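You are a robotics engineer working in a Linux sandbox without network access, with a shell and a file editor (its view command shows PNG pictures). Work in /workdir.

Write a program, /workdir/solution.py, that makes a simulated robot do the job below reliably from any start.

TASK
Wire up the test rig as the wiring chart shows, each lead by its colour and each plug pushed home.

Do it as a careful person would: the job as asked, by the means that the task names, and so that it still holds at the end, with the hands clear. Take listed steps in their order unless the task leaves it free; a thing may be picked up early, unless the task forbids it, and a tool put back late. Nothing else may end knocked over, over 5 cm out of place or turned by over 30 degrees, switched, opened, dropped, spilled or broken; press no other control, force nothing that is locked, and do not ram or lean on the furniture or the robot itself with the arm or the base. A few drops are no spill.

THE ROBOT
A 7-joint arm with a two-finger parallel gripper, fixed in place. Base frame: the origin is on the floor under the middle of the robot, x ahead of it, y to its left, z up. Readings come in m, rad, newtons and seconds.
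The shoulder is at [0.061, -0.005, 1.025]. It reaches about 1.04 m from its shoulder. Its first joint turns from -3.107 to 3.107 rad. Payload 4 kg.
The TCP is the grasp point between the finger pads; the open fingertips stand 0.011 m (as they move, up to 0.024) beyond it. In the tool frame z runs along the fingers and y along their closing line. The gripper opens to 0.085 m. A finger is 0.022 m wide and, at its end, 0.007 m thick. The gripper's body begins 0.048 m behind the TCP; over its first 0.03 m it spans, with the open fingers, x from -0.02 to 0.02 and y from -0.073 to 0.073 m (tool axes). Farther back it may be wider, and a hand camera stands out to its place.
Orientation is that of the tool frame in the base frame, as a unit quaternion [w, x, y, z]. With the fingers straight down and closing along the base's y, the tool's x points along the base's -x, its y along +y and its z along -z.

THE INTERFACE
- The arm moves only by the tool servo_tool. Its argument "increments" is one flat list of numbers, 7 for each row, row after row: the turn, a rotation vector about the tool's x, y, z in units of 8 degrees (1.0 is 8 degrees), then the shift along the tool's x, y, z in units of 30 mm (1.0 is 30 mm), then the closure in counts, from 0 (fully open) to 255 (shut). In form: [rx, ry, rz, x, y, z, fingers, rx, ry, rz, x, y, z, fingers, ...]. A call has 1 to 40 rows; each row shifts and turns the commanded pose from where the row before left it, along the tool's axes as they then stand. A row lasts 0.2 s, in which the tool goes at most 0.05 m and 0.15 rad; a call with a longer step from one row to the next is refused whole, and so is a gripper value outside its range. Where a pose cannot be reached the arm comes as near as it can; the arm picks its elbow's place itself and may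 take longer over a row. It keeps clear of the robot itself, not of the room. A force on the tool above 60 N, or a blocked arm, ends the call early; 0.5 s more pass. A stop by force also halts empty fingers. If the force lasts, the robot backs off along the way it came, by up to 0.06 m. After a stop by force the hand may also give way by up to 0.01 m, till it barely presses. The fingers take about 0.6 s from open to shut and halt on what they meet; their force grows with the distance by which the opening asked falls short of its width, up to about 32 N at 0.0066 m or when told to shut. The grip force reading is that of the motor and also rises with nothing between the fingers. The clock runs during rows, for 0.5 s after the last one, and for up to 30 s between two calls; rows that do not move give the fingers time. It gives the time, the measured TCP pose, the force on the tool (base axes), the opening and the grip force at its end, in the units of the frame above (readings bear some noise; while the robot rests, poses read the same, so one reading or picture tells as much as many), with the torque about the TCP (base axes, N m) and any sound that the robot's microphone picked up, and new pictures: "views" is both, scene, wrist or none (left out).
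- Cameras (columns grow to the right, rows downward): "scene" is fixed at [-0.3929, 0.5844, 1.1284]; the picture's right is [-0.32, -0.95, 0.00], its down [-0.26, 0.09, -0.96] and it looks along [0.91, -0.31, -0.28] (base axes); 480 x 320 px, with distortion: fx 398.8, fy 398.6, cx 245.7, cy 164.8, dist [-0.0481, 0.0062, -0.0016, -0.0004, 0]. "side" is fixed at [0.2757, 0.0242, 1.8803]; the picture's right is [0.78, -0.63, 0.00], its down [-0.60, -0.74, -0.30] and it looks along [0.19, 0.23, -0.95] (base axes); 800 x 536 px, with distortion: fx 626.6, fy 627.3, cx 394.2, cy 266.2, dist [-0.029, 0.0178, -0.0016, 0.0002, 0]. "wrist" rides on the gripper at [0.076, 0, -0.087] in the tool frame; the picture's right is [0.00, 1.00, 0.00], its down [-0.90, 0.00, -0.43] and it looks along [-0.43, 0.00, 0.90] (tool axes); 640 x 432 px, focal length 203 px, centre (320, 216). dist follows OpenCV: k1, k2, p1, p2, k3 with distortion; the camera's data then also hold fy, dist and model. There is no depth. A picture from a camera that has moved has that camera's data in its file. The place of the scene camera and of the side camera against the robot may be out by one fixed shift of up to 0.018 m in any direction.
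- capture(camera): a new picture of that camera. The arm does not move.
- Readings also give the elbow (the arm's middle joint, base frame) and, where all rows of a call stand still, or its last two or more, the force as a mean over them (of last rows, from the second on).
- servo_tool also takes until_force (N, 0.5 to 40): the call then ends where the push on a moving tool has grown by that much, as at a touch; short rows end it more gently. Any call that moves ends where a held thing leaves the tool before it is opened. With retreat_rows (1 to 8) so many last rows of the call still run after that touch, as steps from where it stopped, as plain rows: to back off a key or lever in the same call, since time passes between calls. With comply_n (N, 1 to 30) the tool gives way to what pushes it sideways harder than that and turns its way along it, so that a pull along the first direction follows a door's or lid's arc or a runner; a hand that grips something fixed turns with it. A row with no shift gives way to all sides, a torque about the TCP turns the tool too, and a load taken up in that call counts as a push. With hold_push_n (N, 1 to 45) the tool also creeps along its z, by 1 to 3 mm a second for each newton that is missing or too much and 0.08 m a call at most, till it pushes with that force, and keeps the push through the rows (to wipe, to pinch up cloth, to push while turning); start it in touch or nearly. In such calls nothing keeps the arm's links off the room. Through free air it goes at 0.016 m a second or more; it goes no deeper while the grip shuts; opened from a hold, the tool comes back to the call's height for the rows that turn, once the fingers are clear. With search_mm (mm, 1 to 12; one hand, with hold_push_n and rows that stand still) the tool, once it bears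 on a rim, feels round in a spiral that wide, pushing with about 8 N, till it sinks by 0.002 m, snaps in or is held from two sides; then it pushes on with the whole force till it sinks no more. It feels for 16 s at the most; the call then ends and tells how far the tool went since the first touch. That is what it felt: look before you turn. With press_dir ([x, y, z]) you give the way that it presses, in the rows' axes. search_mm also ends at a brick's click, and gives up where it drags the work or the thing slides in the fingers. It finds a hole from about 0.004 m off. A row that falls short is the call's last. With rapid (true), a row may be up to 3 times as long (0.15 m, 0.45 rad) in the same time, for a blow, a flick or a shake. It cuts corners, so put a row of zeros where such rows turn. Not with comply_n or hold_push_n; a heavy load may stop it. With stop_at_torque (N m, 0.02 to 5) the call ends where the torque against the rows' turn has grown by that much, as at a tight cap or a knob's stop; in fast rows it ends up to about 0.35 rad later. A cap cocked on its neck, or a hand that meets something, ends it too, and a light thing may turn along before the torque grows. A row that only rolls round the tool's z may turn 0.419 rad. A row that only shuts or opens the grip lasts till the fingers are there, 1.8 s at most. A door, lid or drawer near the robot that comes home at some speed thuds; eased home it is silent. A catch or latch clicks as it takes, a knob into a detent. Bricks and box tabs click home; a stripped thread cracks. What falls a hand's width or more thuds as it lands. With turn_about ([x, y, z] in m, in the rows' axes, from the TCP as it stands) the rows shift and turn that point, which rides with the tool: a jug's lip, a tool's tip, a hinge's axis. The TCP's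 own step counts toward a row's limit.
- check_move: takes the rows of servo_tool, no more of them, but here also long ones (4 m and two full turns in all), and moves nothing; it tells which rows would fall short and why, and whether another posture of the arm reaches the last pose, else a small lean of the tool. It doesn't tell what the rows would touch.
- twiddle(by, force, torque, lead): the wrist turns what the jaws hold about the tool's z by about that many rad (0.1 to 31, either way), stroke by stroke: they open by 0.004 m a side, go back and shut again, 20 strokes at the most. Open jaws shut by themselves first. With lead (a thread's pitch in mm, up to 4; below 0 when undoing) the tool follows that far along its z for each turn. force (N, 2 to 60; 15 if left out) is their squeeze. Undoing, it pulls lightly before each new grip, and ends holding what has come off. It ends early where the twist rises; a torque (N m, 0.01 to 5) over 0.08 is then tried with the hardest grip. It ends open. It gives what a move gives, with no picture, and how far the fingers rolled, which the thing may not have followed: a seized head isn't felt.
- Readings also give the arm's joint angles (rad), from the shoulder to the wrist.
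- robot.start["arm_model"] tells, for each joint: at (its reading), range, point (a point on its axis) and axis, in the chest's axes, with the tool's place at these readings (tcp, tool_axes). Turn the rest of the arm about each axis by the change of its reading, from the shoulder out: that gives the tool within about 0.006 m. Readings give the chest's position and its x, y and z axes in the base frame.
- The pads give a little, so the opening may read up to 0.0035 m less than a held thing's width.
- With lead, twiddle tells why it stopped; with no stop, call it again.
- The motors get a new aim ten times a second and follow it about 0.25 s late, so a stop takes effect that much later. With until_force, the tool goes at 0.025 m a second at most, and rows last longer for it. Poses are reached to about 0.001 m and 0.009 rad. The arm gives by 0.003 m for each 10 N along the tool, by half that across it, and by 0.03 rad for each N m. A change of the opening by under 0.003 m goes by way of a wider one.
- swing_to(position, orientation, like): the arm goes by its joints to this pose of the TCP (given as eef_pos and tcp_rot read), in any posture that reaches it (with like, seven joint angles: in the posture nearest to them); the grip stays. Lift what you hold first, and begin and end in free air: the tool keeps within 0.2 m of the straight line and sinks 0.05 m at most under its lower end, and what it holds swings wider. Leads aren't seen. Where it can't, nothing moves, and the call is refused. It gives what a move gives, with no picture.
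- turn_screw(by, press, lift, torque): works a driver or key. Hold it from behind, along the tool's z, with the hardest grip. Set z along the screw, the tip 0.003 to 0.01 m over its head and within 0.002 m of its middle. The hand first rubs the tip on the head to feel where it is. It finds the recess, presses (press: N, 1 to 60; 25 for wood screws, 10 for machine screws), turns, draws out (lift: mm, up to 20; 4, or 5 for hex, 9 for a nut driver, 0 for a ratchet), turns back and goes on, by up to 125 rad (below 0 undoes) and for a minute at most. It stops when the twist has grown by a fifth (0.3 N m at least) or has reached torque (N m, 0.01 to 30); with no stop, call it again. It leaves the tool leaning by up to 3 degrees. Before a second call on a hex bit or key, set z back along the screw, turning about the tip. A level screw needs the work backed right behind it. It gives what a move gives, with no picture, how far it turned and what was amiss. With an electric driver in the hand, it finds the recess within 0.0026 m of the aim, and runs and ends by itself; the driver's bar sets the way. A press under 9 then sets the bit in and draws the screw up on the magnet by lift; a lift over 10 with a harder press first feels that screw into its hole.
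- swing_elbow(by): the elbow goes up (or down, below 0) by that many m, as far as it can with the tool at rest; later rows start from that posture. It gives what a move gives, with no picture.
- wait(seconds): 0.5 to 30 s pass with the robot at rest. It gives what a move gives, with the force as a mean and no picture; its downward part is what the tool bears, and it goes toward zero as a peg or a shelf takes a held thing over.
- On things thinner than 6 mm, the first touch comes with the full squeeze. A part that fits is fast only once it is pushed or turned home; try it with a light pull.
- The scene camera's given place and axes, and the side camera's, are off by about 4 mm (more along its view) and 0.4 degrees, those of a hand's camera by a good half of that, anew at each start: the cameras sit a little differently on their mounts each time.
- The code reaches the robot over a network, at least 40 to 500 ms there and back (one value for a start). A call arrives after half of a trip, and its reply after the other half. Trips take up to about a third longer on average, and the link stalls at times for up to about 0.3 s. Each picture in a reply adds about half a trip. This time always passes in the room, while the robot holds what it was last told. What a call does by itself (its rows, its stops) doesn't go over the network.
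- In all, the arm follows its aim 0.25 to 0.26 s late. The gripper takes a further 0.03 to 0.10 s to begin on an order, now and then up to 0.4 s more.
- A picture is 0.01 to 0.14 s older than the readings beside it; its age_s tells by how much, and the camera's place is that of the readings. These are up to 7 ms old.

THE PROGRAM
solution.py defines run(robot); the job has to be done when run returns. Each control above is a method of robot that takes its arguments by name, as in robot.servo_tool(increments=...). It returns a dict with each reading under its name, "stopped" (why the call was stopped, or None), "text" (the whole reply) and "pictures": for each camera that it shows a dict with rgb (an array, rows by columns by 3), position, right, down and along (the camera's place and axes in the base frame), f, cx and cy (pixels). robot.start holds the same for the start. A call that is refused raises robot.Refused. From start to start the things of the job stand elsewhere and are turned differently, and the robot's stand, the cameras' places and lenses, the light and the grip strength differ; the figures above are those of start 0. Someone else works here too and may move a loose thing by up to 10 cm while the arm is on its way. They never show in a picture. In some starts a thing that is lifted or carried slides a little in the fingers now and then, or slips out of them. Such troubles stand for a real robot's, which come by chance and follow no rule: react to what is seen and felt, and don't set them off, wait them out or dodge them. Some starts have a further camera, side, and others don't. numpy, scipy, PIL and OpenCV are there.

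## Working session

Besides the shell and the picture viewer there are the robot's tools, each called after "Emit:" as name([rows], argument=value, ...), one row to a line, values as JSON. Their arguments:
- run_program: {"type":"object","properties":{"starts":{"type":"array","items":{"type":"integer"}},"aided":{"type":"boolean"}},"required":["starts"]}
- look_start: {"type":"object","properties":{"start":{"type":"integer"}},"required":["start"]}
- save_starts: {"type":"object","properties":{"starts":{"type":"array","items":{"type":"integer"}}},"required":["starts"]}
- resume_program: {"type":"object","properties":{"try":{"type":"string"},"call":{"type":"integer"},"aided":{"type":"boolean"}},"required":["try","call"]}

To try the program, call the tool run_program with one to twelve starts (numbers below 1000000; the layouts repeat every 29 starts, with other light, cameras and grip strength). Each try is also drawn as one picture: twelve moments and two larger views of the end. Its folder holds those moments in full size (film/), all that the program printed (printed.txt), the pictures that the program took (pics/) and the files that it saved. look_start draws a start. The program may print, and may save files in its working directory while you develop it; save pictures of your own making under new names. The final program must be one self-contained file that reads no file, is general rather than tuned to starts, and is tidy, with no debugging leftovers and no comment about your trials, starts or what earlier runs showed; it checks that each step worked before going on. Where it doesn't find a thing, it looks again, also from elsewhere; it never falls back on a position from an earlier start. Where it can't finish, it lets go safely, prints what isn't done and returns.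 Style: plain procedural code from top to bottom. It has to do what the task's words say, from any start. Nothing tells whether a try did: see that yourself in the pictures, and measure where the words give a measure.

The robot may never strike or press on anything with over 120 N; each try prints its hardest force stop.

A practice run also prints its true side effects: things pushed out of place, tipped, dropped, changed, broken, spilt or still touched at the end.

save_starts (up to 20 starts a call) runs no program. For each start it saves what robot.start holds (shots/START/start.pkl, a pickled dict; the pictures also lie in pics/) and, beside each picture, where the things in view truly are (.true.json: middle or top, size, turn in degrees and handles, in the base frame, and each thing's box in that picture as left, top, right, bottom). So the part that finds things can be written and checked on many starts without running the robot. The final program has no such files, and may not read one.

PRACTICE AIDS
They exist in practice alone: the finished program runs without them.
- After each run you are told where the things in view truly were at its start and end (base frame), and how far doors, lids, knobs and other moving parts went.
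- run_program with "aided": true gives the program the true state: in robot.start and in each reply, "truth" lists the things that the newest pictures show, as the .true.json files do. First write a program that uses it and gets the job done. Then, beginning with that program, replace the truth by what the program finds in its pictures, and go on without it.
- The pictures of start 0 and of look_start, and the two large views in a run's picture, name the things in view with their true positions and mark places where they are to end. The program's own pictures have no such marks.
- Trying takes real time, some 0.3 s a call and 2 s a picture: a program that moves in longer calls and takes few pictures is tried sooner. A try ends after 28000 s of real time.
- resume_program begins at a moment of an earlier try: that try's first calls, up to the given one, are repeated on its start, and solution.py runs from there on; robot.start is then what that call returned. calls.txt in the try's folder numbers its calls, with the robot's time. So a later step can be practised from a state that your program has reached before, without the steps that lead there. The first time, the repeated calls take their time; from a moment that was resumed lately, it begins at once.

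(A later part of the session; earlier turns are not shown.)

```bash
cd /workdir; wc -l dev/main.py; ls dev runs | head -120
```

```text
1428 dev/main.py
dev:
ba.py
build.sh
cam.py
chart.py
coarse.py
e1.py
e2.py
e3.py
e4.py
ed.py
fin.py
k1.py
k2.py
k3.py
k4.py
k5.py
k6.py
lay.pkl
lay.py
lay2.py
m1.py
m2.py
m3.py
m4.py
main.py
main_v0.py
main_v1.py
p1.py
p2.py
rec.py
res.py
rigs.pkl
rl.py
stat.py
t1.py
t2.py
t3.py
t4.py
x1.py
x2.py
x3.py
xlib.py

runs:
003_start3
004_start3
005_start3
006_start0
006_start1
006_start26
006_start9
007_start0
007_start1
007_start26
008_start1
008_start26
008_start3
009_start0
009_start1
009_start10
009_start12
009_start23
009_start26
010_start23
011_start23
012_start23
013_start23
014_start116
014_start117
014_start121
014_start126
014_start128
014_start131
014_start137
014_start139
```

```bash
cd /workdir; sed -n 1,420p dev/main.py
```

```text
"""Wire up the test rig as its chart shows.

The hand camera finds the rig and its twelve sockets, and from the same pictures the error of
its own mount. Each plug is then found, gripped by its sides, checked in the hand, pushed home
and tried with a light pull. Places are in the rig's frame, in metres: x along the row of
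devices, y into the sockets, z up from the bench. A yaw of 0 points at the rig, +90 degrees left.
"""
import functools
import itertools

import cv2
import numpy as np
from scipy.optimize import least_squares
from scipy.spatial.transform import Rotation

DEG = np.pi / 180
RIGHT, AHEAD, UP = np.eye(3)

# The sockets from left to right: name and distance from the middle of the row.
SOCKETS = [("BATTERY OUT", -0.3362), ("STOP IN", -0.2542), ("STOP OUT", -0.2122),
           ("CAMERA USB", -0.1312), ("CONTROLLER POWER", -0.0492), ("CONTROLLER USB", -0.0072),
           ("CONTROLLER NET", 0.0348), ("CONTROLLER BUS", 0.0768), ("LASER NET", 0.1508),
           ("SHOULDER IN", 0.2238), ("SHOULDER OUT", 0.2658), ("ELBOW IN", 0.3418)]
# The wiring chart: each lead's left and right socket.
CHART = {"red": (0, 1), "orange": (2, 4), "black": (3, 5),
         "yellow": (6, 8), "blue": (7, 9), "purple": (10, 11)}
LEAD_AT = {socket: colour for colour, pair in CHART.items() for socket in pair}
SOCKET_HEIGHT = 0.042
BENCH_HEIGHT = 0.74  # a first guess; the sockets give the true one

# Width and height of a plug's body, length, width and height of its metal tip.
BARREL = (0.014, 0.014, 0.010, 0.0055, 0.0055)
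USB = (0.018, 0.012, 0.009, 0.012, 0.0045)
NET = (0.016, 0.014, 0.013, 0.0117, 0.008)
PLUG = {"red": BARREL, "orange": BARREL, "black": USB, "yellow": NET, "blue": NET, "purple": NET}
HALF_BODY = 0.015
CORD_LENGTH, CORD_WIDTH, CORD_STEP = 0.27, 0.0044, 0.006
LEAD_LENGTH = 0.32  # between the middles of its plugs
LOOP_DEPTH = 0.165  # how far a lead that is plugged in hangs out over the bench
# Hue range in degrees and full saturation of the leads and devices, against the bench's grey.
PAINT = {"red": (-25, 15, 0.62), "orange": (16, 43, 0.64), "yellow": (44, 80, 0.64),
         "green": (110, 180, 0.45), "blue": (195, 245, 0.55), "purple": (255, 310, 0.42)}
# The devices: left and right end, height of the case, colour.
DEVICES = [(-0.371, -0.301, 0.086, "blue"), (-0.275, -0.191, 0.080, "yellow"),
           (-0.165, -0.097, 0.104, None), (-0.070, 0.098, 0.095, None), (0.124, 0.178, 0.080, None),
           (0.203, 0.287, 0.085, "green"), (0.313, 0.371, 0.085, "green")]
BOARD = ((-0.395, -0.012, 0.0), (0.395, 0.095, 0.014))

# The patch of bench on which leads are looked for, and the grain of maps of it.
MAP_LOW, MAP_HIGH, MAP_STEP = np.array([-0.70, -0.42]), np.array([0.70, 0.12]), 0.001
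CARRY_HEIGHT, HOVER = 0.068, 0.03
PUSH, PULL, SNAG = 20, 2.5, 5  # newtons
TIP_OVER = 55 * DEG  # as far as the hand can roll with a plug just above the bench
SHUT = 255
ROUNDS = 45

state = {}


class Trouble(Exception):
    """A step did not work; the caller lets go and tries anew."""


# ---------------------------------------------------------------- geometry

def wrap(angle):
    return (angle + np.pi) % (2 * np.pi) - np.pi


def turn_z(angle):
    c, s = np.cos(angle), np.sin(angle)
    return np.array([[c, -s, 0], [s, c, 0], [0, 0, 1]])


def yaw_of(direction):
    return np.arctan2(-direction[0], direction[1])


def plug_axes(yaw, pitch=0.0, roll=0.0):
    """Columns: along the plug toward its tip, to its left, to its top."""
    return Rotation.from_euler("ZYX", [yaw + np.pi / 2, -pitch, roll]).as_matrix()


def lean(tilt):
    """Tool axes in a plug's axes: the camera on the tip's side, the hand leaning back by tilt."""
    c, s = np.cos(tilt), np.sin(tilt)
    return np.array([[c, 0, s], [0, -1, 0], [s, 0, -c]])


def corners(low, high):
    return np.array(list(itertools.product(*zip(low, high))))


def socket_place(socket):
    return np.array([state["socket_x"][socket], 0.0, SOCKET_HEIGHT])


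def seated_plug(socket):
    return {"place": socket_place(socket) - AHEAD * HALF_BODY, "axes": plug_axes(0.0)}


def anchors(colour):
    """The sockets in which a lead already sits."""
    return [socket for socket in CHART[colour] if socket in state["seated"]]


def loop_depth(colour, points):
    """How deep points lie in the patch of bench that a lead's loop takes up; below zero outside it."""
    left, right = state["socket_x"][list(CHART[colour])]
    x = (points[..., 0] - (left + right) / 2) / ((right - left) / 2 + 0.025)
    return 1 - (x ** 4 + (points[..., 1] / LOOP_DEPTH) ** 4) ** 0.25


def depth_in_loops(points):
    """The greatest depth of any of these points in the loop of any finished lead."""
    return max((loop_depth(colour, points).max(initial=-1) for colour in CHART if len(anchors(colour)) == 2), default=-1)


def finger_reach(opening):
    """The angle of the finger links, and how far the fingertips stand beyond the TCP."""
    angles = np.linspace(0.82, 0, 30)
    halves = 0.0425 + 0.037 * (np.cos(angles) - 1) - 0.044 * np.sin(angles)
    angle = np.interp(opening / 2, halves, angles)
    return angle, 0.0103 + 0.037 * np.sin(angle) + 0.044 * (np.cos(angle) - 1)


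def hand_parts(opening):
    """The hand as blocks of eight corners in the tool frame; the first two are the fingertips."""
    angle, tip = finger_reach(opening)
    half = opening / 2
    knee_y = 0.0306 + 0.0315 * np.cos(angle) + 0.0038 * np.sin(angle)
    knee_z = -0.0835 + 0.0315 * np.sin(angle) - 0.0038 * np.cos(angle)
    # Half width, then the span in y and the z of the near and of the far end.
    links = [(0.011, (half, half + 0.0075, tip), (half, half + 0.013, tip - 0.038)),
             (0.0135, (half, half + 0.030, tip - 0.040), (half, half + 0.032, tip - 0.056)),
             (0.0135, (half + 0.018, half + 0.033, tip - 0.048), (knee_y - 0.014, knee_y + 0.007, knee_z)),
             (0.0195, (half, half + 0.015, tip - 0.039), (0.005, 0.024, -0.080))]
    parts = [np.array([(x, side * y, end[2]) for x in (-width, width) for end in ends for y in end[:2]])
             for width, *ends in links for side in (-1, 1)]
    return parts + [corners((-0.020, -0.036, -0.095), (0.020, 0.036, -0.050)),
                    corners((-0.036, -0.036, -0.300), (0.036, 0.036, -0.090)),
                    corners((-0.057, -0.020, -0.115), (-0.030, 0.020, -0.075)),
                    corners((0.062, -0.022, -0.115), (0.100, 0.022, -0.078)),
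                    corners((0.030, -0.047, -0.165), (0.090, 0.047, -0.135))]


@functools.cache
def hand_points(opening):
    """Points all over the hand, in the tool frame."""
    shares = np.array([[1, 0], [0.67, 0.33], [0.33, 0.67], [0, 1]])
    weights = np.einsum("ai,bj,ck->abcijk", shares, shares, shares).reshape(-1, 8)
    return np.vstack([weights @ part for part in hand_parts(opening)])


def rig_blocks():
    """The board, the devices with what stands on them and the seated plugs, as low and high corners."""
    blocks = [BOARD, ((-0.372, 0.025, 0.0), (0.372, 0.09, 0.118))]
    blocks += [((left, 0.0, 0.0), (right, 0.08, height)) for left, right, height, _ in DEVICES]
    for socket in state["seated"]:
        x = state["socket_x"][socket]
        blocks.append(((x - 0.009, -0.045, SOCKET_HEIGHT - 0.008), (x + 0.009, 0.0, SOCKET_HEIGHT + 0.008)))
    return np.array(blocks)


def rig_clearance(points):
    blocks = rig_blocks()
    points = points[(points[:, 1] > -0.075) & (points[:, 2] < 0.15)][:, None]
    return np.maximum(blocks[:, 0] - points, points - blocks[:, 1]).max(-1).min(initial=0.03)


def within_reach(place, axes, yaw):
    """Whether the arm, elbow up, takes this pose with room to spare in its joints."""
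    wrist = place - 0.3095 * axes[:, 2] - state["shoulder"]
    span = np.linalg.norm(wrist)
    if not 0.26 < span < 0.715 or np.hypot(*wrist[:2]) < 0.12:
        return False
    along = (span ** 2 + 0.42 ** 2 - 0.314 ** 2) / (2 * span)
    raised = UP - wrist * wrist[2] / span ** 2
    elbow = wrist * along / span + raised / np.linalg.norm(raised) * np.sqrt(0.42 ** 2 - along ** 2)
    bend = np.arccos(np.clip((wrist - elbow) @ axes[:, 2] / 0.314, -1, 1))
    return bend < 1.9 and abs(yaw - yaw_of(wrist)) < 160 * DEG


def fits(pose, opening, margin):
    """Whether the arm reaches a pose with the hand this far clear of the rig."""
    return within_reach(*pose) and rig_clearance(pose[0] + hand_points(opening) @ pose[1].T) > margin


# ---------------------------------------------------------------- cameras

def set_rig(pose):
    """Take a new pose of the rig in the base frame: x, y, height of the bench, yaw."""
    state["rig"] = np.array(pose, float)
    state["shoulder"] = turn_z(-pose[3]) @ (state["base_shoulder"] - pose[:3])


def view_of(picture, rig=None, mount=None):
    """A picture with its camera's place and axes (right, down, along) in the rig's frame."""
    rig = state["rig"] if rig is None else rig
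    axes = np.stack([picture["right"], picture["down"], picture["along"]], 1)
    place = np.asarray(picture["position"], float)
    if "tool" in picture:
        mount = state["mount"] if mount is None else mount
        place = place + axes @ mount[:3]
        axes = axes @ Rotation.from_rotvec(mount[3:]).as_matrix()
    to_rig = turn_z(-rig[3])
    return {**picture, "place": to_rig @ (place - rig[:3]), "axes": to_rig @ axes}


def project(view, points):
    """Pixels of points; those behind the camera land outside the picture."""
    local = (np.asarray(points) - view["place"]) @ view["axes"]
    depth = np.maximum(local[..., 2], 1e-3)
    x, y = local[..., 0] / depth, local[..., 1] / depth
    if view.get("dist") is not None:
        square = np.minimum(x * x + y * y, 1.5)
        gain = 1 + view["dist"][0] * square + view["dist"][1] * square ** 2
        x, y = x * gain, y * gain
    return np.stack([view["cx"] + view["f"] * x, view["cy"] + view.get("fy", view["f"]) * y], -1)


def sample(image, pixels, how=cv2.INTER_LINEAR):
    """The image's values at a two-dimensional array of pixels; zero outside it."""
    pixels = np.clip(pixels, -9, 9999).astype(np.float32)
    return cv2.remap(image, pixels[..., 0], pixels[..., 1], how)


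def plane(origin, across, down, size, step):
    columns, rows = np.meshgrid(np.arange(size[0]) * step, np.arange(size[1]) * step)
    return origin + columns[..., None] * across + rows[..., None] * down


def disc(radius):
    return cv2.getStructuringElement(cv2.MORPH_ELLIPSE, (2 * radius + 1,) * 2)


def silhouette(view, solids, grow=0):
    """The mask of the pixels that these convex solids cover."""
    mask = np.zeros(view["rgb"].shape[:2], np.uint8)
    for solid in solids:
        pixels = np.clip(project(view, solid), -20000, 20000).astype(np.float32)
        cv2.fillConvexPoly(mask, np.round(cv2.convexHull(pixels) * 4).astype(np.int32), 1, shift=2)
    return cv2.dilate(mask, disc(grow)) > 0


def hand_mask(view, grow=4):
    place, axes = tool_pose(view["tool"])
    return silhouette(view, [place + part @ axes.T for part in hand_parts(view["tool"]["opening"])[:9]], grow)


def rig_mask(view):
    """The pixels that show the rig or what stands behind it."""
    solids = [corners(*block) for block in rig_blocks()[:2 + len(DEVICES)]]
    solids += [solid for socket in state["seated"] for solid in plug_solids(LEAD_AT[socket], seated_plug(socket))[:1]]
    return silhouette(view, solids + [corners((-0.7, 0.13, 0.0), (0.7, 0.3, 0.01))], 1)


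def paint_share(colours, name):
    """For each pixel, the share from 0 to 1 that has this paint; grey is (1, 1, 1)."""
    low, high, full = PAINT[name]
    red, green, blue = np.moveaxis(colours, -1, 0)
    hue = np.arctan2(np.sqrt(3) * (green - blue), 2 * red - green - blue) / DEG
    off = np.abs((hue - (low + high) / 2 + 180) % 360 - 180) - (high - low) / 2
    top = colours.max(-1)
    saturation = (top - colours.min(-1)) / (top + 0.05)
    return (np.clip(0.5 - off / 3, 0, 1) * np.clip((saturation / full - 0.15) / 0.7, 0, 1)).astype(np.float32)


def read_bench(picture):
    """A view with the share of each lead's colour in its pixels, and the mask of what it hides."""
    view = view_of(picture)
    rgb = view["rgb"].astype(np.float32)
    view["hand"] = hand_mask(view)
    view["hidden"] = view["hand"] | rig_mask(view)
    bench = silhouette(view, [corners((-0.5, -0.27, 0.0), (0.5, -0.03, 0.0))]) & ~view["hidden"]
    if bench.sum() > 3000:
        state["grey"] = np.median(rgb[bench], 0)
    colours = rgb / state["grey"]
    view["share"] = {name: paint_share(colours, name) for name in CHART if name in PAINT}
    painted = np.max(list(view["share"].values()), 0)
    value = colours.mean(-1)
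    filled = np.where(view["hidden"] | (painted > 0.3) | (value < 0.55), 1.0, value)
    small = np.clip(filled[::3, ::3] * 100, 0, 255).astype(np.uint8)
    light = cv2.resize(cv2.medianBlur(small, 27), value.shape[::-1]).astype(np.float32) / 100
    view["value"] = value / light
    view["share"]["black"] = np.clip((0.84 - view["value"]) / 0.16, 0, 1) * np.clip(1 - 2 * painted, 0, 1)
    return view


# ---------------------------------------------------------------- moving the arm

def base_pose(reply):
    w, x, y, z = reply["tcp_rot"]
    return np.array(reply["eef_pos"]), Rotation.from_quat([x, y, z, w]).as_matrix()


def tool_pose(reply=None):
    place, axes = base_pose(reply or state["reply"])
    to_rig = turn_z(-state["rig"][3])
    return to_rig @ (place - state["rig"][:3]), to_rig @ axes


def tool_force():
    return turn_z(-state["rig"][3]) @ np.array(state["reply"].get("mean force", state["reply"]["wrist_force"]))


def grip_for(opening):
    return float(np.clip(round(SHUT * (1 - opening / 0.085)), 0, SHUT))


def present_pose():
    """A pose is the tool's place, its axes and the yaw of its camera's side, which is not wrapped."""
    place, axes = tool_pose()
    return place, axes, state["yaw"] + wrap(yaw_of(np.cross(UP, axes[:, 1])) - state["yaw"])


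def poses_along(goals, stride, twist):
    """Poses in short steps from the present one through the goals."""
    poses = [present_pose()]
    for goal, goal_axes, goal_yaw in goals:
        place, axes, yaw = poses[-1]
        swing = goal_yaw - yaw
        rest = Rotation.from_matrix(axes.T @ turn_z(-swing) @ goal_axes).as_rotvec()
        count = int(np.ceil(max(np.linalg.norm(goal - place) / stride,
                                (abs(swing) + np.linalg.norm(rest)) / twist, 1e-6)))
        poses += [(place + (goal - place) * share,
                   turn_z(swing * share) @ axes @ Rotation.from_rotvec(rest * share).as_matrix(),
                   yaw + swing * share) for share in np.arange(1, count + 1) / count]
    return poses


def route(goal):
    """Goals that lead to this one, straight if the arm's reach allows, else turning first, last or higher up."""
    start = present_pose()
    ways = [[goal], [(goal[0], *start[1:]), goal], [(start[0], *goal[1:]), goal]]
    ways += [[shifted(pose, UP * rise) for pose in [start] + way] + [goal] for rise in (0.05, 0.11) for way in ways]
    return min(ways, key=lambda way: sum(not within_reach(*pose) for pose in poses_along(way, 0.03, 0.2)))


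def servo(rows, **options):
    increments = [float(number) for row in rows for number in (*row, state["grip"])]
    state["reply"] = state["robot"].servo_tool(increments=increments, **options)
    return state["reply"]


def still(count):
    return [[0.0] * 6] * count


def move(*goals, stride=0.04, twist=0.14, rest=0, views=None, until_force=None):
    """Go through the goals; raises Trouble where the arm is stopped unasked."""
    poses = poses_along(goals, stride, twist)
    rows = [[*Rotation.from_matrix(axes.T @ next_axes).as_rotvec() / (8 * DEG), *axes.T @ (next_place - place) / 0.03]
            for (place, axes, _), (next_place, next_axes, _) in zip(poses, poses[1:])] + still(rest)
    for first in range(0, len(rows), 40):
        options = {"until_force": until_force, "views": views if first + 40 >= len(rows) else None}
        reply = servo(rows[first:first + 40], **{name: value for name, value in options.items() if value})
        if reply["stopped"]:
            break
    place, axes = tool_pose()
    state["yaw"] = min(poses, key=lambda pose: np.linalg.norm(pose[0] - place) + np.abs(pose[1] - axes).max())[2]
    if reply["stopped"] and not until_force:
        raise Trouble(reply["stopped"])
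    return reply


def settle(pose, within=0.0007):
    """Correct the arm's place until it stands at the pose."""
    for _ in range(3):
        place, axes = tool_pose()
        if np.linalg.norm(place - pose[0]) < within and np.abs(axes - pose[1]).max() < 0.008:
            return
        move(pose, rest=1)
    if np.linalg.norm(tool_pose()[0] - pose[0]) > 0.004:
        raise Trouble("the arm does not reach its place")


def shifted(pose, shift):
    return pose[0] + shift, pose[1], pose[2]


def set_grip(grip, rest=2, **options):
    state["grip"] = grip
    return servo(still(rest), **options)


def newest_picture():
    """The hand camera's picture, placed by the tool's readings so that an offset in them cancels."""
    reply = state["reply"]
    place, axes = base_pose(reply)
    tool = {name: reply[name] for name in ("eef_pos", "tcp_rot", "opening")}
    return {**reply["pictures"]["wrist"], "position": place + axes @ state["camera"], "tool": tool}


def look_from(*poses, rest=2):
    move(*poses, rest=rest, views="wrist")
    return newest_picture()


def camera_pose(place, yaw, tilt):
    """The pose of the tool that puts the hand camera at this place."""
    axes = plug_axes(yaw) @ lean(tilt)
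    return np.array(place) - axes @ state["camera"], axes, yaw


def swing_home():
    """Bring the arm over the bench, elbow up and all its joints in mid range."""
    place, axes, yaw = camera_pose((0.0, -0.12, 0.42), 0.0, 15 * DEG)
    swing(place, axes)
    return place, axes, yaw


def swing(place, axes):
    """Go by the joints to a pose that faces the rig, in the posture with the elbow straight up."""
    to_base = turn_z(state["rig"][3])
    position = to_base @ place + state["rig"][:3]
    x, y, z, w = Rotation.from_matrix(to_base @ axes).as_quat()
    bearing = float(np.arctan2(position[1], position[0] - state["base_shoulder"][0]))
    roll = float(wrap(state["rig"][3] + np.pi / 2 - bearing))
    state["reply"] = state["robot"].swing_to(position=position.tolist(), orientation=[w, x, y, z],
```

```bash
cd /workdir; sed -n 420,900p dev/main.py
```

```text
    state["reply"] = state["robot"].swing_to(position=position.tolist(), orientation=[w, x, y, z],
                                             like=[bearing, 0.2, 0.0, 1.9, 0.0, 0.9, roll])
    state["yaw"] = 0.0


# ---------------------------------------------------------------- finding the rig

def device_shares(view):
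    colours = view["rgb"].astype(np.float32)
    bright = colours[colours.min(-1) > 70]
    colours = colours / (np.median(bright, 0) if len(bright) else 128)
    return {name: (paint_share(colours, name) > 0.7).astype(np.float32) for name in ("blue", "yellow", "green")}


def guess_rig(pictures):
    """The rough pose of the rig: where the blue, the yellow and the two green cases stand in a row."""
    step, low = 0.005, np.array([-0.3, -1.0, BENCH_HEIGHT + 0.065])
    grid = plane(low, RIGHT, AHEAD, (300, 400), step)
    views = [view_of(picture, np.zeros(4)) for picture in pictures]
    shares = [device_shares(view) for view in views]
    seen = {name: cv2.GaussianBlur(sum(sample(share[name], project(view, grid))
                                       for view, share in zip(views, shares)), (0, 0), 4) for name in shares[0]}
    best = (0.0, None)
    for yaw in np.arange(-190, 10, 1.5) * DEG:
        score = 0
        for left, right, _, name in DEVICES:
            if name:
                x, y, _ = turn_z(yaw) @ ((left + right) / 2, 0.025, 0) / step
                score = score + np.sqrt(cv2.warpAffine(seen[name], np.array([[1, 0, -x], [0, 1, -y]]), (300, 400)))
        if score.max() > best[0]:
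            x, y, _ = grid.reshape(-1, 3)[score.argmax()]
            best = (score.max(), np.array([x, y, BENCH_HEIGHT, yaw]))
    return best


def match_cases(picture):
    """Slide and turn the rig till its coloured cases match their colours; gives how well they do."""
    shares = device_shares(view_of(picture))

    def overlap(rig):
        view, total = view_of(picture, rig), 0.0
        for name, share in shares.items():
            cases = [device[:3] for device in DEVICES if device[3] == name]
            depth = 0.025 if name == "green" else 0.062
            tops = silhouette(view, [corners((left, 0, top), (right, depth, top)) for left, right, top in cases])
            solids = [corners((left, 0, 0.012), (right, 0.066, top)) for left, right, top in cases]
            around = silhouette(view, solids, 8) & ~silhouette(view, solids)
            total += (share[tops].sum() - share[around].sum()) / max(tops.sum(), 200)
        return total / len(shares)

    rig = state["rig"]
    best = overlap(rig)
    for step in (0.03, 0.015, 0.008, 0.004, 0.002):
        for _ in range(6):
            tries = [rig + np.array([x, y, 0, 2.5 * yaw]) * step
                     for x, y, yaw in itertools.product((-1, 0, 1), repeat=3)]
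            scores = [overlap(pose) for pose in tries]
            if max(scores) <= best:
                break
            best, rig = max(scores), tries[int(np.argmax(scores))]
    set_rig(rig)
    return best


def find_socket(view, socket, reach):
    """The pixel of a socket's dark hole in its pale rim, within reach of where it is expected."""
    step, plug = 0.00025, PLUG[LEAD_AT[socket]]
    half = (np.array(plug[3:]) + 0.001) / 2
    x, z = np.meshgrid(*(np.arange(-count, count + 1) * step for count in ((half + 0.0035) / step).astype(int)))
    outside = np.hypot(x, z) - half[0] if plug is BARREL else np.maximum(abs(x) - half[0], abs(z) - half[1])
    hole = 1 / (1 + np.exp(outside / 0.0003))
    rim = 1 / (1 + np.exp((outside - 0.001) / 0.0003)) - hole
    hole = (hole - hole.mean()) / np.linalg.norm(hole - hole.mean())
    rim = rim - rim.mean() - hole * (hole * rim).sum()
    rim /= np.linalg.norm(rim)

    margin = int(reach / step)
    size = np.array(hole.shape[::-1]) + 2 * margin
    origin = socket_place(socket) + (UP * (size[1] - 1) - RIGHT * (size[0] - 1)) * step / 2
    face = sample(view["rgb"], project(view, plane(origin, RIGHT, -UP, size, step)), cv2.INTER_CUBIC)
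    face = face.astype(np.float32).mean(-1)
    face -= face.mean()

    def match(image, pattern):
        return cv2.matchTemplate(image, pattern.astype(np.float32), cv2.TM_CCORR)

    ones = np.ones_like(hole)
    spread = match(face * face, ones) - match(face, ones) ** 2 / ones.size + 4 * ones.size
    score = (np.minimum(match(face, hole), 0) ** 2 + np.maximum(match(face, rim), 0) ** 2) / spread
    row, column = np.unravel_index(score.argmax(), score.shape)
    if score.max() < 0.55 or min(row, column) == 0 or max(row, column) == 2 * margin:
        return None
    down, right = [(before - after) / 2 / (before + after - 2 * peak) for before, peak, after
                   in (score[row - 1:row + 2, column], score[row, column - 1:column + 2])]
    return project(view, socket_place(socket) + (RIGHT * (column + right - margin) - UP * (row + down - margin)) * step)


def fit_rig(pictures, reach):
    """Fit the rig's pose, the sockets' places and the camera's mount; gives the sockets that agree."""
    sightings = []
    for index, picture in enumerate(pictures):
        view = view_of(picture)
        shown = (~hand_mask(view, 12)).astype(np.float32)
        shown[:15], shown[-15:], shown[:, :15], shown[:, -15:] = 0, 0, 0, 0
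        for socket in range(len(SOCKETS)):
            pixels = project(view, socket_place(socket) + np.array([0 * UP, RIGHT, UP]) * 0.001)
            if sample(shown, pixels[None]).min() > 0.5 and np.linalg.svd(pixels[1:] - pixels[0])[1][1] > 0.4:
                pixel = find_socket(view, socket, reach)
                if pixel is not None:
                    sightings.append((index, socket, pixel))
    if len(sightings) < 15:
        return []
    nominal = np.array([x for _, x in SOCKETS])

    def misses(guess):
        views = [view_of(picture, guess[:4], guess[4:10]) for picture in pictures]
        found = [project(views[index], (nominal[socket] + guess[10 + socket], 0, SOCKET_HEIGHT)) - pixel
                 for index, socket, pixel in sightings]
        return np.concatenate([*found, guess[4:7] * 100, guess[7:10] * 60, guess[10:] * 400])

    fit = least_squares(misses, np.r_[state["rig"], state["mount"], np.zeros(len(SOCKETS))],
                        loss="cauchy", f_scale=0.3 + reach * 100, x_scale=0.001)
    set_rig(fit.x[:4])
    state["mount"], state["socket_x"] = fit.x[4:10], nominal + fit.x[10:]
    errors = np.linalg.norm(fit.fun[:2 * len(sightings)].reshape(-1, 2), axis=1)
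    return [socket for (_, socket, _), error in zip(sightings, errors) if error < 1.2]


def survey_rig():
    """Find the rig, first roughly from afar, then by its sockets from many sides."""
    robot = state["robot"]
    pictures = list(robot.start["pictures"].values())
    for bearing in (0.0, 0.7, -0.7, None):
        score, rig = guess_rig(pictures)
        if score > 2:
            set_rig(rig)
            home = swing_home()
            pictures.append(look_from(home))
            if match_cases(pictures[-1]) > 0.35:
                break
        if bearing is None:
            raise Trouble("the rig was not found")
        set_rig((0.55 * np.cos(bearing), 0.55 * np.sin(bearing), BENCH_HEIGHT, bearing - np.pi / 2))
        pictures = [look_from(swing_home()), robot.capture(camera="scene")["pictures"]["scene"]]

    faces = []
    for back in (0.115, 0.135, 0.10):
        for x, yaw, tilt in ((-0.13, 75, 15), (-0.22, 45, 25), (-0.30, 0, 40), (-0.27, -55, 25), (-0.12, -85, 15),
                             (0.04, -85, 15), (0.20, -55, 30), (0.29, 0, 45), (0.27, 45, 25), (0.14, 80, 10)):
            for lean_by in (tilt, tilt - 12, tilt + 12, tilt - 24):
                pose = (np.array([x, -back, 0.085]), plug_axes(yaw * DEG) @ lean(lean_by * DEG), yaw * DEG)
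                if within_reach(*pose):
                    faces.append(look_from(pose, rest=3))
                    break
        fit_rig(faces, 0.010)
        fit_rig(faces, 0.004)
        agreed = fit_rig(faces, 0.002)
        if len(agreed) >= 22 and len(set(agreed)) >= 11:
            return
    raise Trouble("the sockets were not found")


# ---------------------------------------------------------------- finding plugs

@functools.cache
def map_grid(height):
    size = np.round((MAP_HIGH - MAP_LOW) / MAP_STEP).astype(int)
    return plane(np.r_[MAP_LOW, height], RIGHT, AHEAD, size, MAP_STEP).astype(np.float32)


def bench_map(views, layer, height):
    """Layers of the views as maps of the bench, each part taken from the nearest view that shows it."""
    grid = map_grid(height)
    layers, nearest = {}, np.full(grid.shape[:2], np.inf)
    for view in views:
        pixels = project(view, grid)
        distance = np.linalg.norm(grid - view["place"].astype(np.float32), axis=-1)
        better = (sample((~view["hidden"]).astype(np.float32), pixels) > 0.99) & (distance < nearest)
        nearest[better] = distance[better]
        for name, image in layer(view).items():
            layers[name] = np.where(better, sample(image.astype(np.float32), pixels), layers.get(name, np.float32(0)))
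    return layers, np.isfinite(nearest)


def on_map(image, points):
    """The values of a map of the bench at an array of points."""
    pixels = (points[..., :2] - MAP_LOW) / MAP_STEP
    return sample(image, pixels.reshape(-1, pixels.shape[-2], 2)).reshape(points.shape[:-1])


def spot_plugs(share):
    """Likely plugs in a map of one colour, best first: a block with a cord at one end only."""
    blurred = cv2.GaussianBlur(share, (0, 0), 4.5)
    peaks = np.argwhere((blurred > 0.6) & (blurred >= cv2.dilate(blurred, np.ones((21, 21)))) & (
        cv2.blur(share, (45, 45)) < 0.6))
    zones = [(1.0, [(x, y) for x in range(-12, 13, 4) for y in (-5, 0, 5)]),
             (0.5, [(x, 0) for x in range(-33, -17, 3)]),
             (-0.7, [(x, y) for x in range(-12, 13, 6) for y in (-16, 16)]),
             (-0.5, [(x, y) for x in (22, 26, 30, 34) for y in (-4, 0, 4)]),
             (-0.5, [(x, y) for x in (-23, -28) for y in (-9, 9)])]
    pattern = np.array([(x, y, 0) for _, zone in zones for x, y in zone]) / 1000
    weights = np.array([weight / len(zone) for weight, zone in zones for _ in zone])
    yaws = np.arange(-180, 180, 5) * DEG
    turned = np.array([pattern @ plug_axes(yaw).T for yaw in yaws])
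    shifts = np.array(list(itertools.product(range(-8, 9, 2), range(-8, 9, 2), [0]))) / 1000
    soft, found = cv2.GaussianBlur(share, (0, 0), 1.2), []
    for row, column in peaks[np.argsort(-blurred[tuple(peaks.T)])][:40]:
        places = np.r_[MAP_LOW + np.array([column, row]) * MAP_STEP, 0.007] + shifts
        scores = on_map(soft, places[:, None, None] + turned) @ weights
        place, yaw = np.unravel_index(scores.argmax(), scores.shape)
        found.append({"place": places[place], "axes": plug_axes(yaws[yaw]), "score": scores.max()})
    kept = []
    for plug in sorted(found, key=lambda plug: -plug["score"]):
        if plug["score"] > 0.7 and all(np.linalg.norm(plug["place"] - other["place"]) > 0.016 for other in kept):
            kept.append(plug)
    return kept


def outline_distance(view, solid, pixels):
    """How far pixels lie outside the outline of a convex solid; below zero inside it."""
    points = project(view, solid)
    hull = points[cv2.convexHull(points.astype(np.float32), returnPoints=False).ravel()]
    edges = np.roll(hull, -1, 0) - hull
    x, y = pixels[:, :1] - hull[:, 0], pixels[:, 1:] - hull[:, 1]
    along = np.clip((x * edges[:, 0] + y * edges[:, 1]) / ((edges ** 2).sum(1) + 1e-9), 0, 1)
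    distance = np.hypot(x - along * edges[:, 0], y - along * edges[:, 1]).min(1)
    return np.where((edges[:, 0] * y - edges[:, 1] * x >= 0).all(1), -distance, distance)


def plug_solids(colour, plug, inset=0.0):
    """A plug's body (less an inset all round), boot and tip."""
    width, height, tip, tip_width, tip_height = PLUG[colour]
    half = np.array([HALF_BODY, width / 2, height / 2]) - inset
    boot = np.array([(x, radius * np.cos(angle), radius * np.sin(angle)) for angle in np.arange(8) * np.pi / 4
                     for x, radius in ((-HALF_BODY, 0.0038), (-HALF_BODY - 0.010, 0.0026))])
    metal = corners((HALF_BODY, -tip_width / 2, -tip_height / 2), (HALF_BODY + tip, tip_width / 2, tip_height / 2))
    return [plug["place"] + solid @ plug["axes"].T for solid in (corners(-half, half), boot, metal)]


def black_share(values, inside):
    """Tell a black plug from its shadow by the levels inside and around its outline."""
    if min(inside.sum(), (~inside).sum()) < 20:
        return np.zeros_like(values)
    around = np.percentile(values[~inside], 40)
    plug = min(np.percentile(values[inside], 60), 0.8 * around)
    return np.clip(0.5 + 1.5 * ((plug + around) / 2 - values) / (around - plug + 1), 0, 1)


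def fit_plug(views, colour, plug, slack, ignore="hidden"):
    """Fit a plug's outline to its colour in the views.

    slack is how far it may be off along and about its own axes (mm and degrees). The result's
    misfit is the share of its outline's area that disagrees with the pictures.
    """
    def moved(guess):
        return {"place": plug["place"] + plug["axes"] @ guess[:3] / 1000,
                "axes": plug["axes"] @ Rotation.from_rotvec(guess[3:6] * DEG).as_matrix()}

    def drawn(view, pixels, guess, blur):
        body, boot, metal = plug_solids(colour, moved(guess), 0.0017)
        scale = view["f"] / max((plug["place"] - view["place"]) @ view["axes"][:, 2], 0.02)
        outside = np.minimum(outline_distance(view, body, pixels) - 0.0017 * scale,
                             outline_distance(view, boot, pixels))
        if (view["place"] - plug["place"]) @ plug["axes"][:, 0] > HALF_BODY:
            outside = np.maximum(outside, -outline_distance(view, metal, pixels))
        return 0.5 - 0.5 * np.tanh((outside - guess[6]) / blur)

    def misses(guess, patches, blur):
        return np.concatenate([2 * (drawn(view, pixels, guess, blur) - seen) for view, pixels, seen in patches]
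                              + [guess / np.r_[slack, 0.15]])

    guess = np.zeros(7)
    for grow, blur in ((7, 1.6), (4, 0.9)):
        patches = []
        for view in views:
            others = np.max([share for name, share in view["share"].items() if name not in (colour, "black")], 0)
            mask = silhouette(view, plug_solids(colour, moved(guess))[:1], grow) & ~view[ignore] & (others < 0.4)
            pixels = np.argwhere(mask)[:, ::-1].astype(float)
            seen = view["share"][colour][mask]
            if colour == "black" and len(pixels):
                seen = black_share(view["rgb"][mask].mean(-1), drawn(view, pixels, guess, 0.9) > 0.5)
            patches.append((view, pixels, seen))
        guess = least_squares(misses, guess, args=(patches, blur), loss="soft_l1", diff_step=None,
                              max_nfev=12, x_scale=np.r_[np.minimum(slack, 3), 0.2]).x
    models = np.concatenate([drawn(view, pixels, guess, 0.9) for view, pixels, _ in patches])
    seen = np.concatenate([seen for _, _, seen in patches])
    misfit = (np.abs(models - seen) > 0.6).sum() / models.sum() if models.sum() > 60 else 1.0
    return {**moved(guess), "misfit": misfit, "shift": guess[:6]}


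def cord_ridge(share):
    return np.clip((cv2.GaussianBlur(share, (0, 0), 1.3) - cv2.GaussianBlur(share, (0, 0), 5)) / 0.25, 0, 1)


def trace_cord(ridge, start, yaw, length=CORD_LENGTH):
    """Follow a cord over a map; each row of the result is x, y, yaw and how well it shows there."""
    paths, turns = np.array([[[start[0], start[1], yaw, 1.0]]]), np.arange(-3, 4) * 8 * DEG
    for _ in range(int(length / CORD_STEP)):
        yaws = (paths[:, -1, 2:3] + turns).ravel()
        paths = np.repeat(paths, len(turns), 0)
        places = paths[:, -1, :2] + CORD_STEP * np.c_[-np.sin(yaws), np.cos(yaws)]
        paths = np.concatenate([paths, np.c_[places, yaws, on_map(ridge, places)][:, None]], 1)
        paths = paths[np.argsort((np.diff(paths[..., 2]) ** 2).sum(1) - paths[..., 3].sum(1))]
        _, distinct = np.unique(np.round(paths[:, -1, :3] / (0.002, 0.002, 0.25)), axis=0, return_index=True)
        paths = paths[np.sort(distinct)[:70]]
    return paths[0]


def loose_plugs(colour, share):
    """The plugs of a lead that lie on the bench, each with the course of its cord."""
    ridge, plugs = cord_ridge(share), []
    if colour == "black":
        share = np.maximum(share, 0.8 * cv2.morphologyEx(share, cv2.MORPH_CLOSE, disc(6)))
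    for plug in spot_plugs(share)[:8]:
        along = plug["axes"][:, 0]
        cord = trace_cord(ridge, plug["place"] - along * 0.025, yaw_of(-along))
        beyond = trace_cord(ridge, plug["place"] + along * 0.022, yaw_of(along), 0.05)
        merit = plug["score"] + cord[:30, 3].mean() - 0.6 * max(beyond[1:, 3].mean() - 0.4, 0)
        doubts = sum(np.linalg.norm(plug["place"] - place) < 0.012 for place in state["doubted"])
        plugs.append({**plug, "colour": colour, "cord": cord, "merit": merit - 0.15 * doubts})
    ends = [seated_plug(socket) for socket in anchors(colour)]
    for plug in sorted(plugs, key=lambda plug: -plug["merit"]):
        if plug["merit"] > 1.55 and all(np.linalg.norm(plug["place"] - end["place"]) < LEAD_LENGTH + 0.03 for end in ends):
            ends.append(plug)
    state["extra"] = ends[2:]  # note(
    return ends[len(anchors(colour)):2]


def too_broad(share):
    """The parts of a map that belong to things much broader than a plug."""
    filled = cv2.morphologyEx((share > 0.4).astype(np.uint8), cv2.MORPH_CLOSE, disc(6))
    return cv2.dilate(cv2.morphologyEx(filled, cv2.MORPH_OPEN, disc(20)), disc(10)) > 0


def cord_from_socket(socket, views, share):
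    """What shows of a cord that leaves a seated plug, given from its loose end on."""
    boot = seated_plug(socket)["place"] - AHEAD * 0.025
    camera = min((view["place"] for view in views), key=lambda place: abs(place[0] - boot[0]))
    cord = trace_cord(cord_ridge(share), camera + (boot - camera) * camera[2] / (camera[2] - boot[2]), np.pi)
    return cord[:np.argmax(np.cumsum(cord[:, 3] - 0.5)) + 1][::-1] + (0, 0, np.pi, 0)


def course_of(plug):
    """Points from a plug's front along its cord."""
    body = plug["place"] + np.arange(0.011, -0.02, -CORD_STEP)[:, None] * plug["axes"][:, 0]
    return np.vstack([body[:, :2], plug["cord"][:, :2]])


def hidden_by(course, share, other_share):
    """The points of a course at which its own colour gives way to that of another lead."""
    steps = course[:-1, None] + np.diff(course, axis=0)[:, None] * np.linspace(0, 1, 6)[:, None]
    own = on_map(cv2.dilate(share, disc(1)), steps)
    return steps[(own < 0.55 * np.median(own)) & (on_map(cv2.dilate(other_share, disc(3)), steps) > 0.6)]


def near(points, others, within):
    """For each point, whether one of the others is that near."""
    return (np.linalg.norm(points[:, None] - others, axis=-1) < within).any(1)


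def read_leads(views):
    """The unfinished leads: their loose plugs, the points that they cover and the leads that lie on them."""
    shares, _ = bench_map(views, lambda view: view["share"], 0.008)
    shares = {colour: share if colour == "black" else share * ~too_broad(share) for colour, share in shares.items()}
    leads = {}
    for colour in CHART:
        if len(anchors(colour)) < 2:
            plugs = loose_plugs(colour, shares[colour])
            points = [course_of(plug)[np.r_[np.ones(6), plug["cord"][:, 3]] > 0.4] for plug in plugs]
            leads[colour] = {"plugs": plugs, "share": shares[colour], "under": {},
                             "points": np.vstack([np.empty((0, 2))] + points)}
    for colour, other in itertools.permutations(CHART, 2):
        for plug in leads[colour]["plugs"] if colour in leads else []:
            gaps = hidden_by(course_of(plug), shares[colour], shares[other])
            if other in leads:
                gaps = gaps[near(gaps, leads[other]["points"], 0.007)]
            else:
                gaps = gaps[(loop_depth(other, gaps) > -0.15) & (colour != "black")]
            if len(gaps):
                leads[colour]["under"][other] = gaps
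    # Black looks broken at any crossing, so there the coloured lead decides.
    for colour in leads:
        if "black" in leads[colour]["under"] and "black" in leads:
            leads["black"]["under"].pop(colour, None)
    return leads


def survey_bench(wander):
    """Look down on the bench, from places that vary by wander; gives the views."""
    shift = state["dice"].uniform(-1, 1, 3) * (0.05, 0.03, 0.03) * wander
    places = [np.array([x, -0.12, 0.31]) + shift for x in (-0.27, 0.0, 0.27)]
    if tool_pose()[0][0] > 0:
        places.reverse()
    views = []
    for place in places:
        poses = [camera_pose(place * (narrow, 1, 1), 0.0, 8 * DEG) for narrow in (1.0, 0.85, 0.7, 0.5)]
        pose = next((pose for pose in poses if within_reach(*pose)), poses[-1])
        views.append(read_bench(look_from(*route(pose))))
    if abs(state["reply"]["joint angles"][2]) > 0.5:
        swing(*pose[:2])
    return views


def clutter_maps(views, colour, plug):
    """Maps of what lies in the fingers' way: the other cords, and bulky things but for this plug."""
    def layer(view):
        own = silhouette(view, plug_solids(colour, plug), 3) if plug else np.zeros_like(view["hand"])
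        painted = {name: view["share"][name] > 0.5 for name in CHART if name != "black"}
        near_paint = cv2.dilate(np.max(list(painted.values()), 0).astype(np.uint8), disc(2)) > 0
        leads = {**painted, "black": (view["value"] < 0.6) & ~near_paint}
        others = np.max([mask for name, mask in leads.items() if name != colour], 0)
        return {"others": others, "all": others | (leads[colour] & ~own)}

    maps, _ = bench_map(views, layer, 0.004)
    floor = cv2.dilate(cv2.morphologyEx(maps["all"], cv2.MORPH_OPEN, disc(16)), disc(2))
    bulky = cv2.morphologyEx(maps["all"], cv2.MORPH_OPEN, disc(5))
    return {"cords": maps["others"] * (1 - floor), "bulky": bulky * (1 - floor)}


# ---------------------------------------------------------------- choosing a grip

def plug_hold(plug):
    """A plug as a thing to grip. Its yaw is counted so that turning it to 0 lays the cord in a U."""
    left, right = CHART[plug["colour"]]
    anchor = next(iter(anchors(plug["colour"])), None)
    far_end = plug["cord"][-1, :2] + 0.025 * plug_axes(plug["cord"][-1, 2])[:2, 0]
    if anchor is not None:
        far_end = socket_place(anchor)[:2] - (0, 0.04)
    chord = plug["place"][:2] - far_end
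    socket = (left if chord[0] < 0 else right) if anchor is None else left + right - anchor
    outward = (90 if socket == left else -90) * DEG
    chord_yaw = outward + wrap(yaw_of(chord) - outward)
    return {**plug, "socket": socket, "anchor": anchor, "size": PLUG[plug["colour"]][:2], "tow": 0.0,
            "end": plug["place"][:2], "far_end": far_end,
            "yaw": chord_yaw + wrap(yaw_of(plug["axes"][:, 0]) - chord_yaw)}


def cord_holds(lead, cord):
    """Places to grip a cord, given from its loose end on, so as to tow that end out."""
    return [{**lead, "place": np.array([x, y, CORD_WIDTH / 2]), "axes": plug_axes(yaw + np.pi), "yaw": wrap(yaw + np.pi),
             "size": (CORD_WIDTH, CORD_WIDTH), "tow": 0.025 + index * CORD_STEP}
            for index, (x, y, yaw, shown) in enumerate(cord[:30])
            if index % 3 == 2 and shown > 0.6 and (lead["anchor"] is None or y < -0.09 or abs(
                x - socket_place(lead["anchor"])[0]) > 0.06)]


@functools.cache
def grip_styles(on_cord):
    """Ways to grip with their cost, cheapest first. Only a direct one lets a plug go into its socket."""
    styles = []
    for flip, tilt, roll, swivel, back, gap, lift in itertools.product(
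            (0, 180), (24, 18, 30, 13, 36, 0, 46), (0,) if on_cord else (0, -9, 9, -17, 17),
            (0, -10, 10, -20, 20, -33, 33, -46, 46), (0,) if on_cord else (0, 4, 10, -8), (7, 4), (1.5, 5.5)):
        if lift > 2 and (on_cord or roll) or roll and abs(swivel) > 20:
            continue
        direct = not (on_cord or flip or roll) and abs(swivel) <= 20 and 13 <= tilt <= 36 and 0 <= back <= 4
        cost = (abs(tilt - (24 if direct else 10)) / 14 + abs(roll) / 4 + abs(swivel) / 10 + abs(back) / 5
                + (7 - gap) / 4 + (lift - 1.5) / 2 + (0 if direct else 7) + (4 if on_cord else 0))
        styles.append({"cost": cost, "direct": direct, "flip": flip * DEG, "tilt": tilt * DEG, "roll": roll * DEG,
                       "swivel": swivel * DEG, "back": back / 1000, "gap": gap / 1000, "lift": lift / 1000})
    return sorted(styles, key=lambda style: style["cost"])


def grip_pose(hold, style):
    """The tool's pose and opening for a style of grip."""
    width, height = hold["size"]
    yaw = hold["yaw"] + style["swivel"] - np.copysign(style["flip"], hold["yaw"])
    pitch = np.arcsin(hold["axes"][2, 0]) * np.cos(yaw - hold["yaw"])
    frame = plug_axes(yaw, pitch, style["roll"])
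    axes = frame @ lean(style["tilt"])
    opening = round(width / np.cos(style["swivel"]) + 2 * style["gap"] + 0.020 * abs(np.tan(style["swivel"])), 3)
    ahead = 0.011 if hold["tow"] else HALF_BODY - 0.0045 - style["back"] - 0.011 * np.cos(style["tilt"])
    place = hold["place"] + frame[:, 0] * ahead - axes[:, 2] * finger_reach(width)[1]
    lowest = min((place + hand_points(span) @ axes.T)[:, 2].min() for span in (opening, width))
    bottom = max(hold["place"][2] - height / 2, 0) + (0.0005 if hold["tow"] else style["lift"])
    return (place + frame[:, 2] * (bottom - lowest) / frame[2, 2], axes, yaw), opening


def clutter_cost(hold, pose, opening, clutter):
    """How much lies where the fingers come down and close."""
    across, beside = np.meshgrid(np.arange(-0.013, 0.0121, 0.002), np.arange(0, opening / 2 + 0.0095, 0.0015))
```

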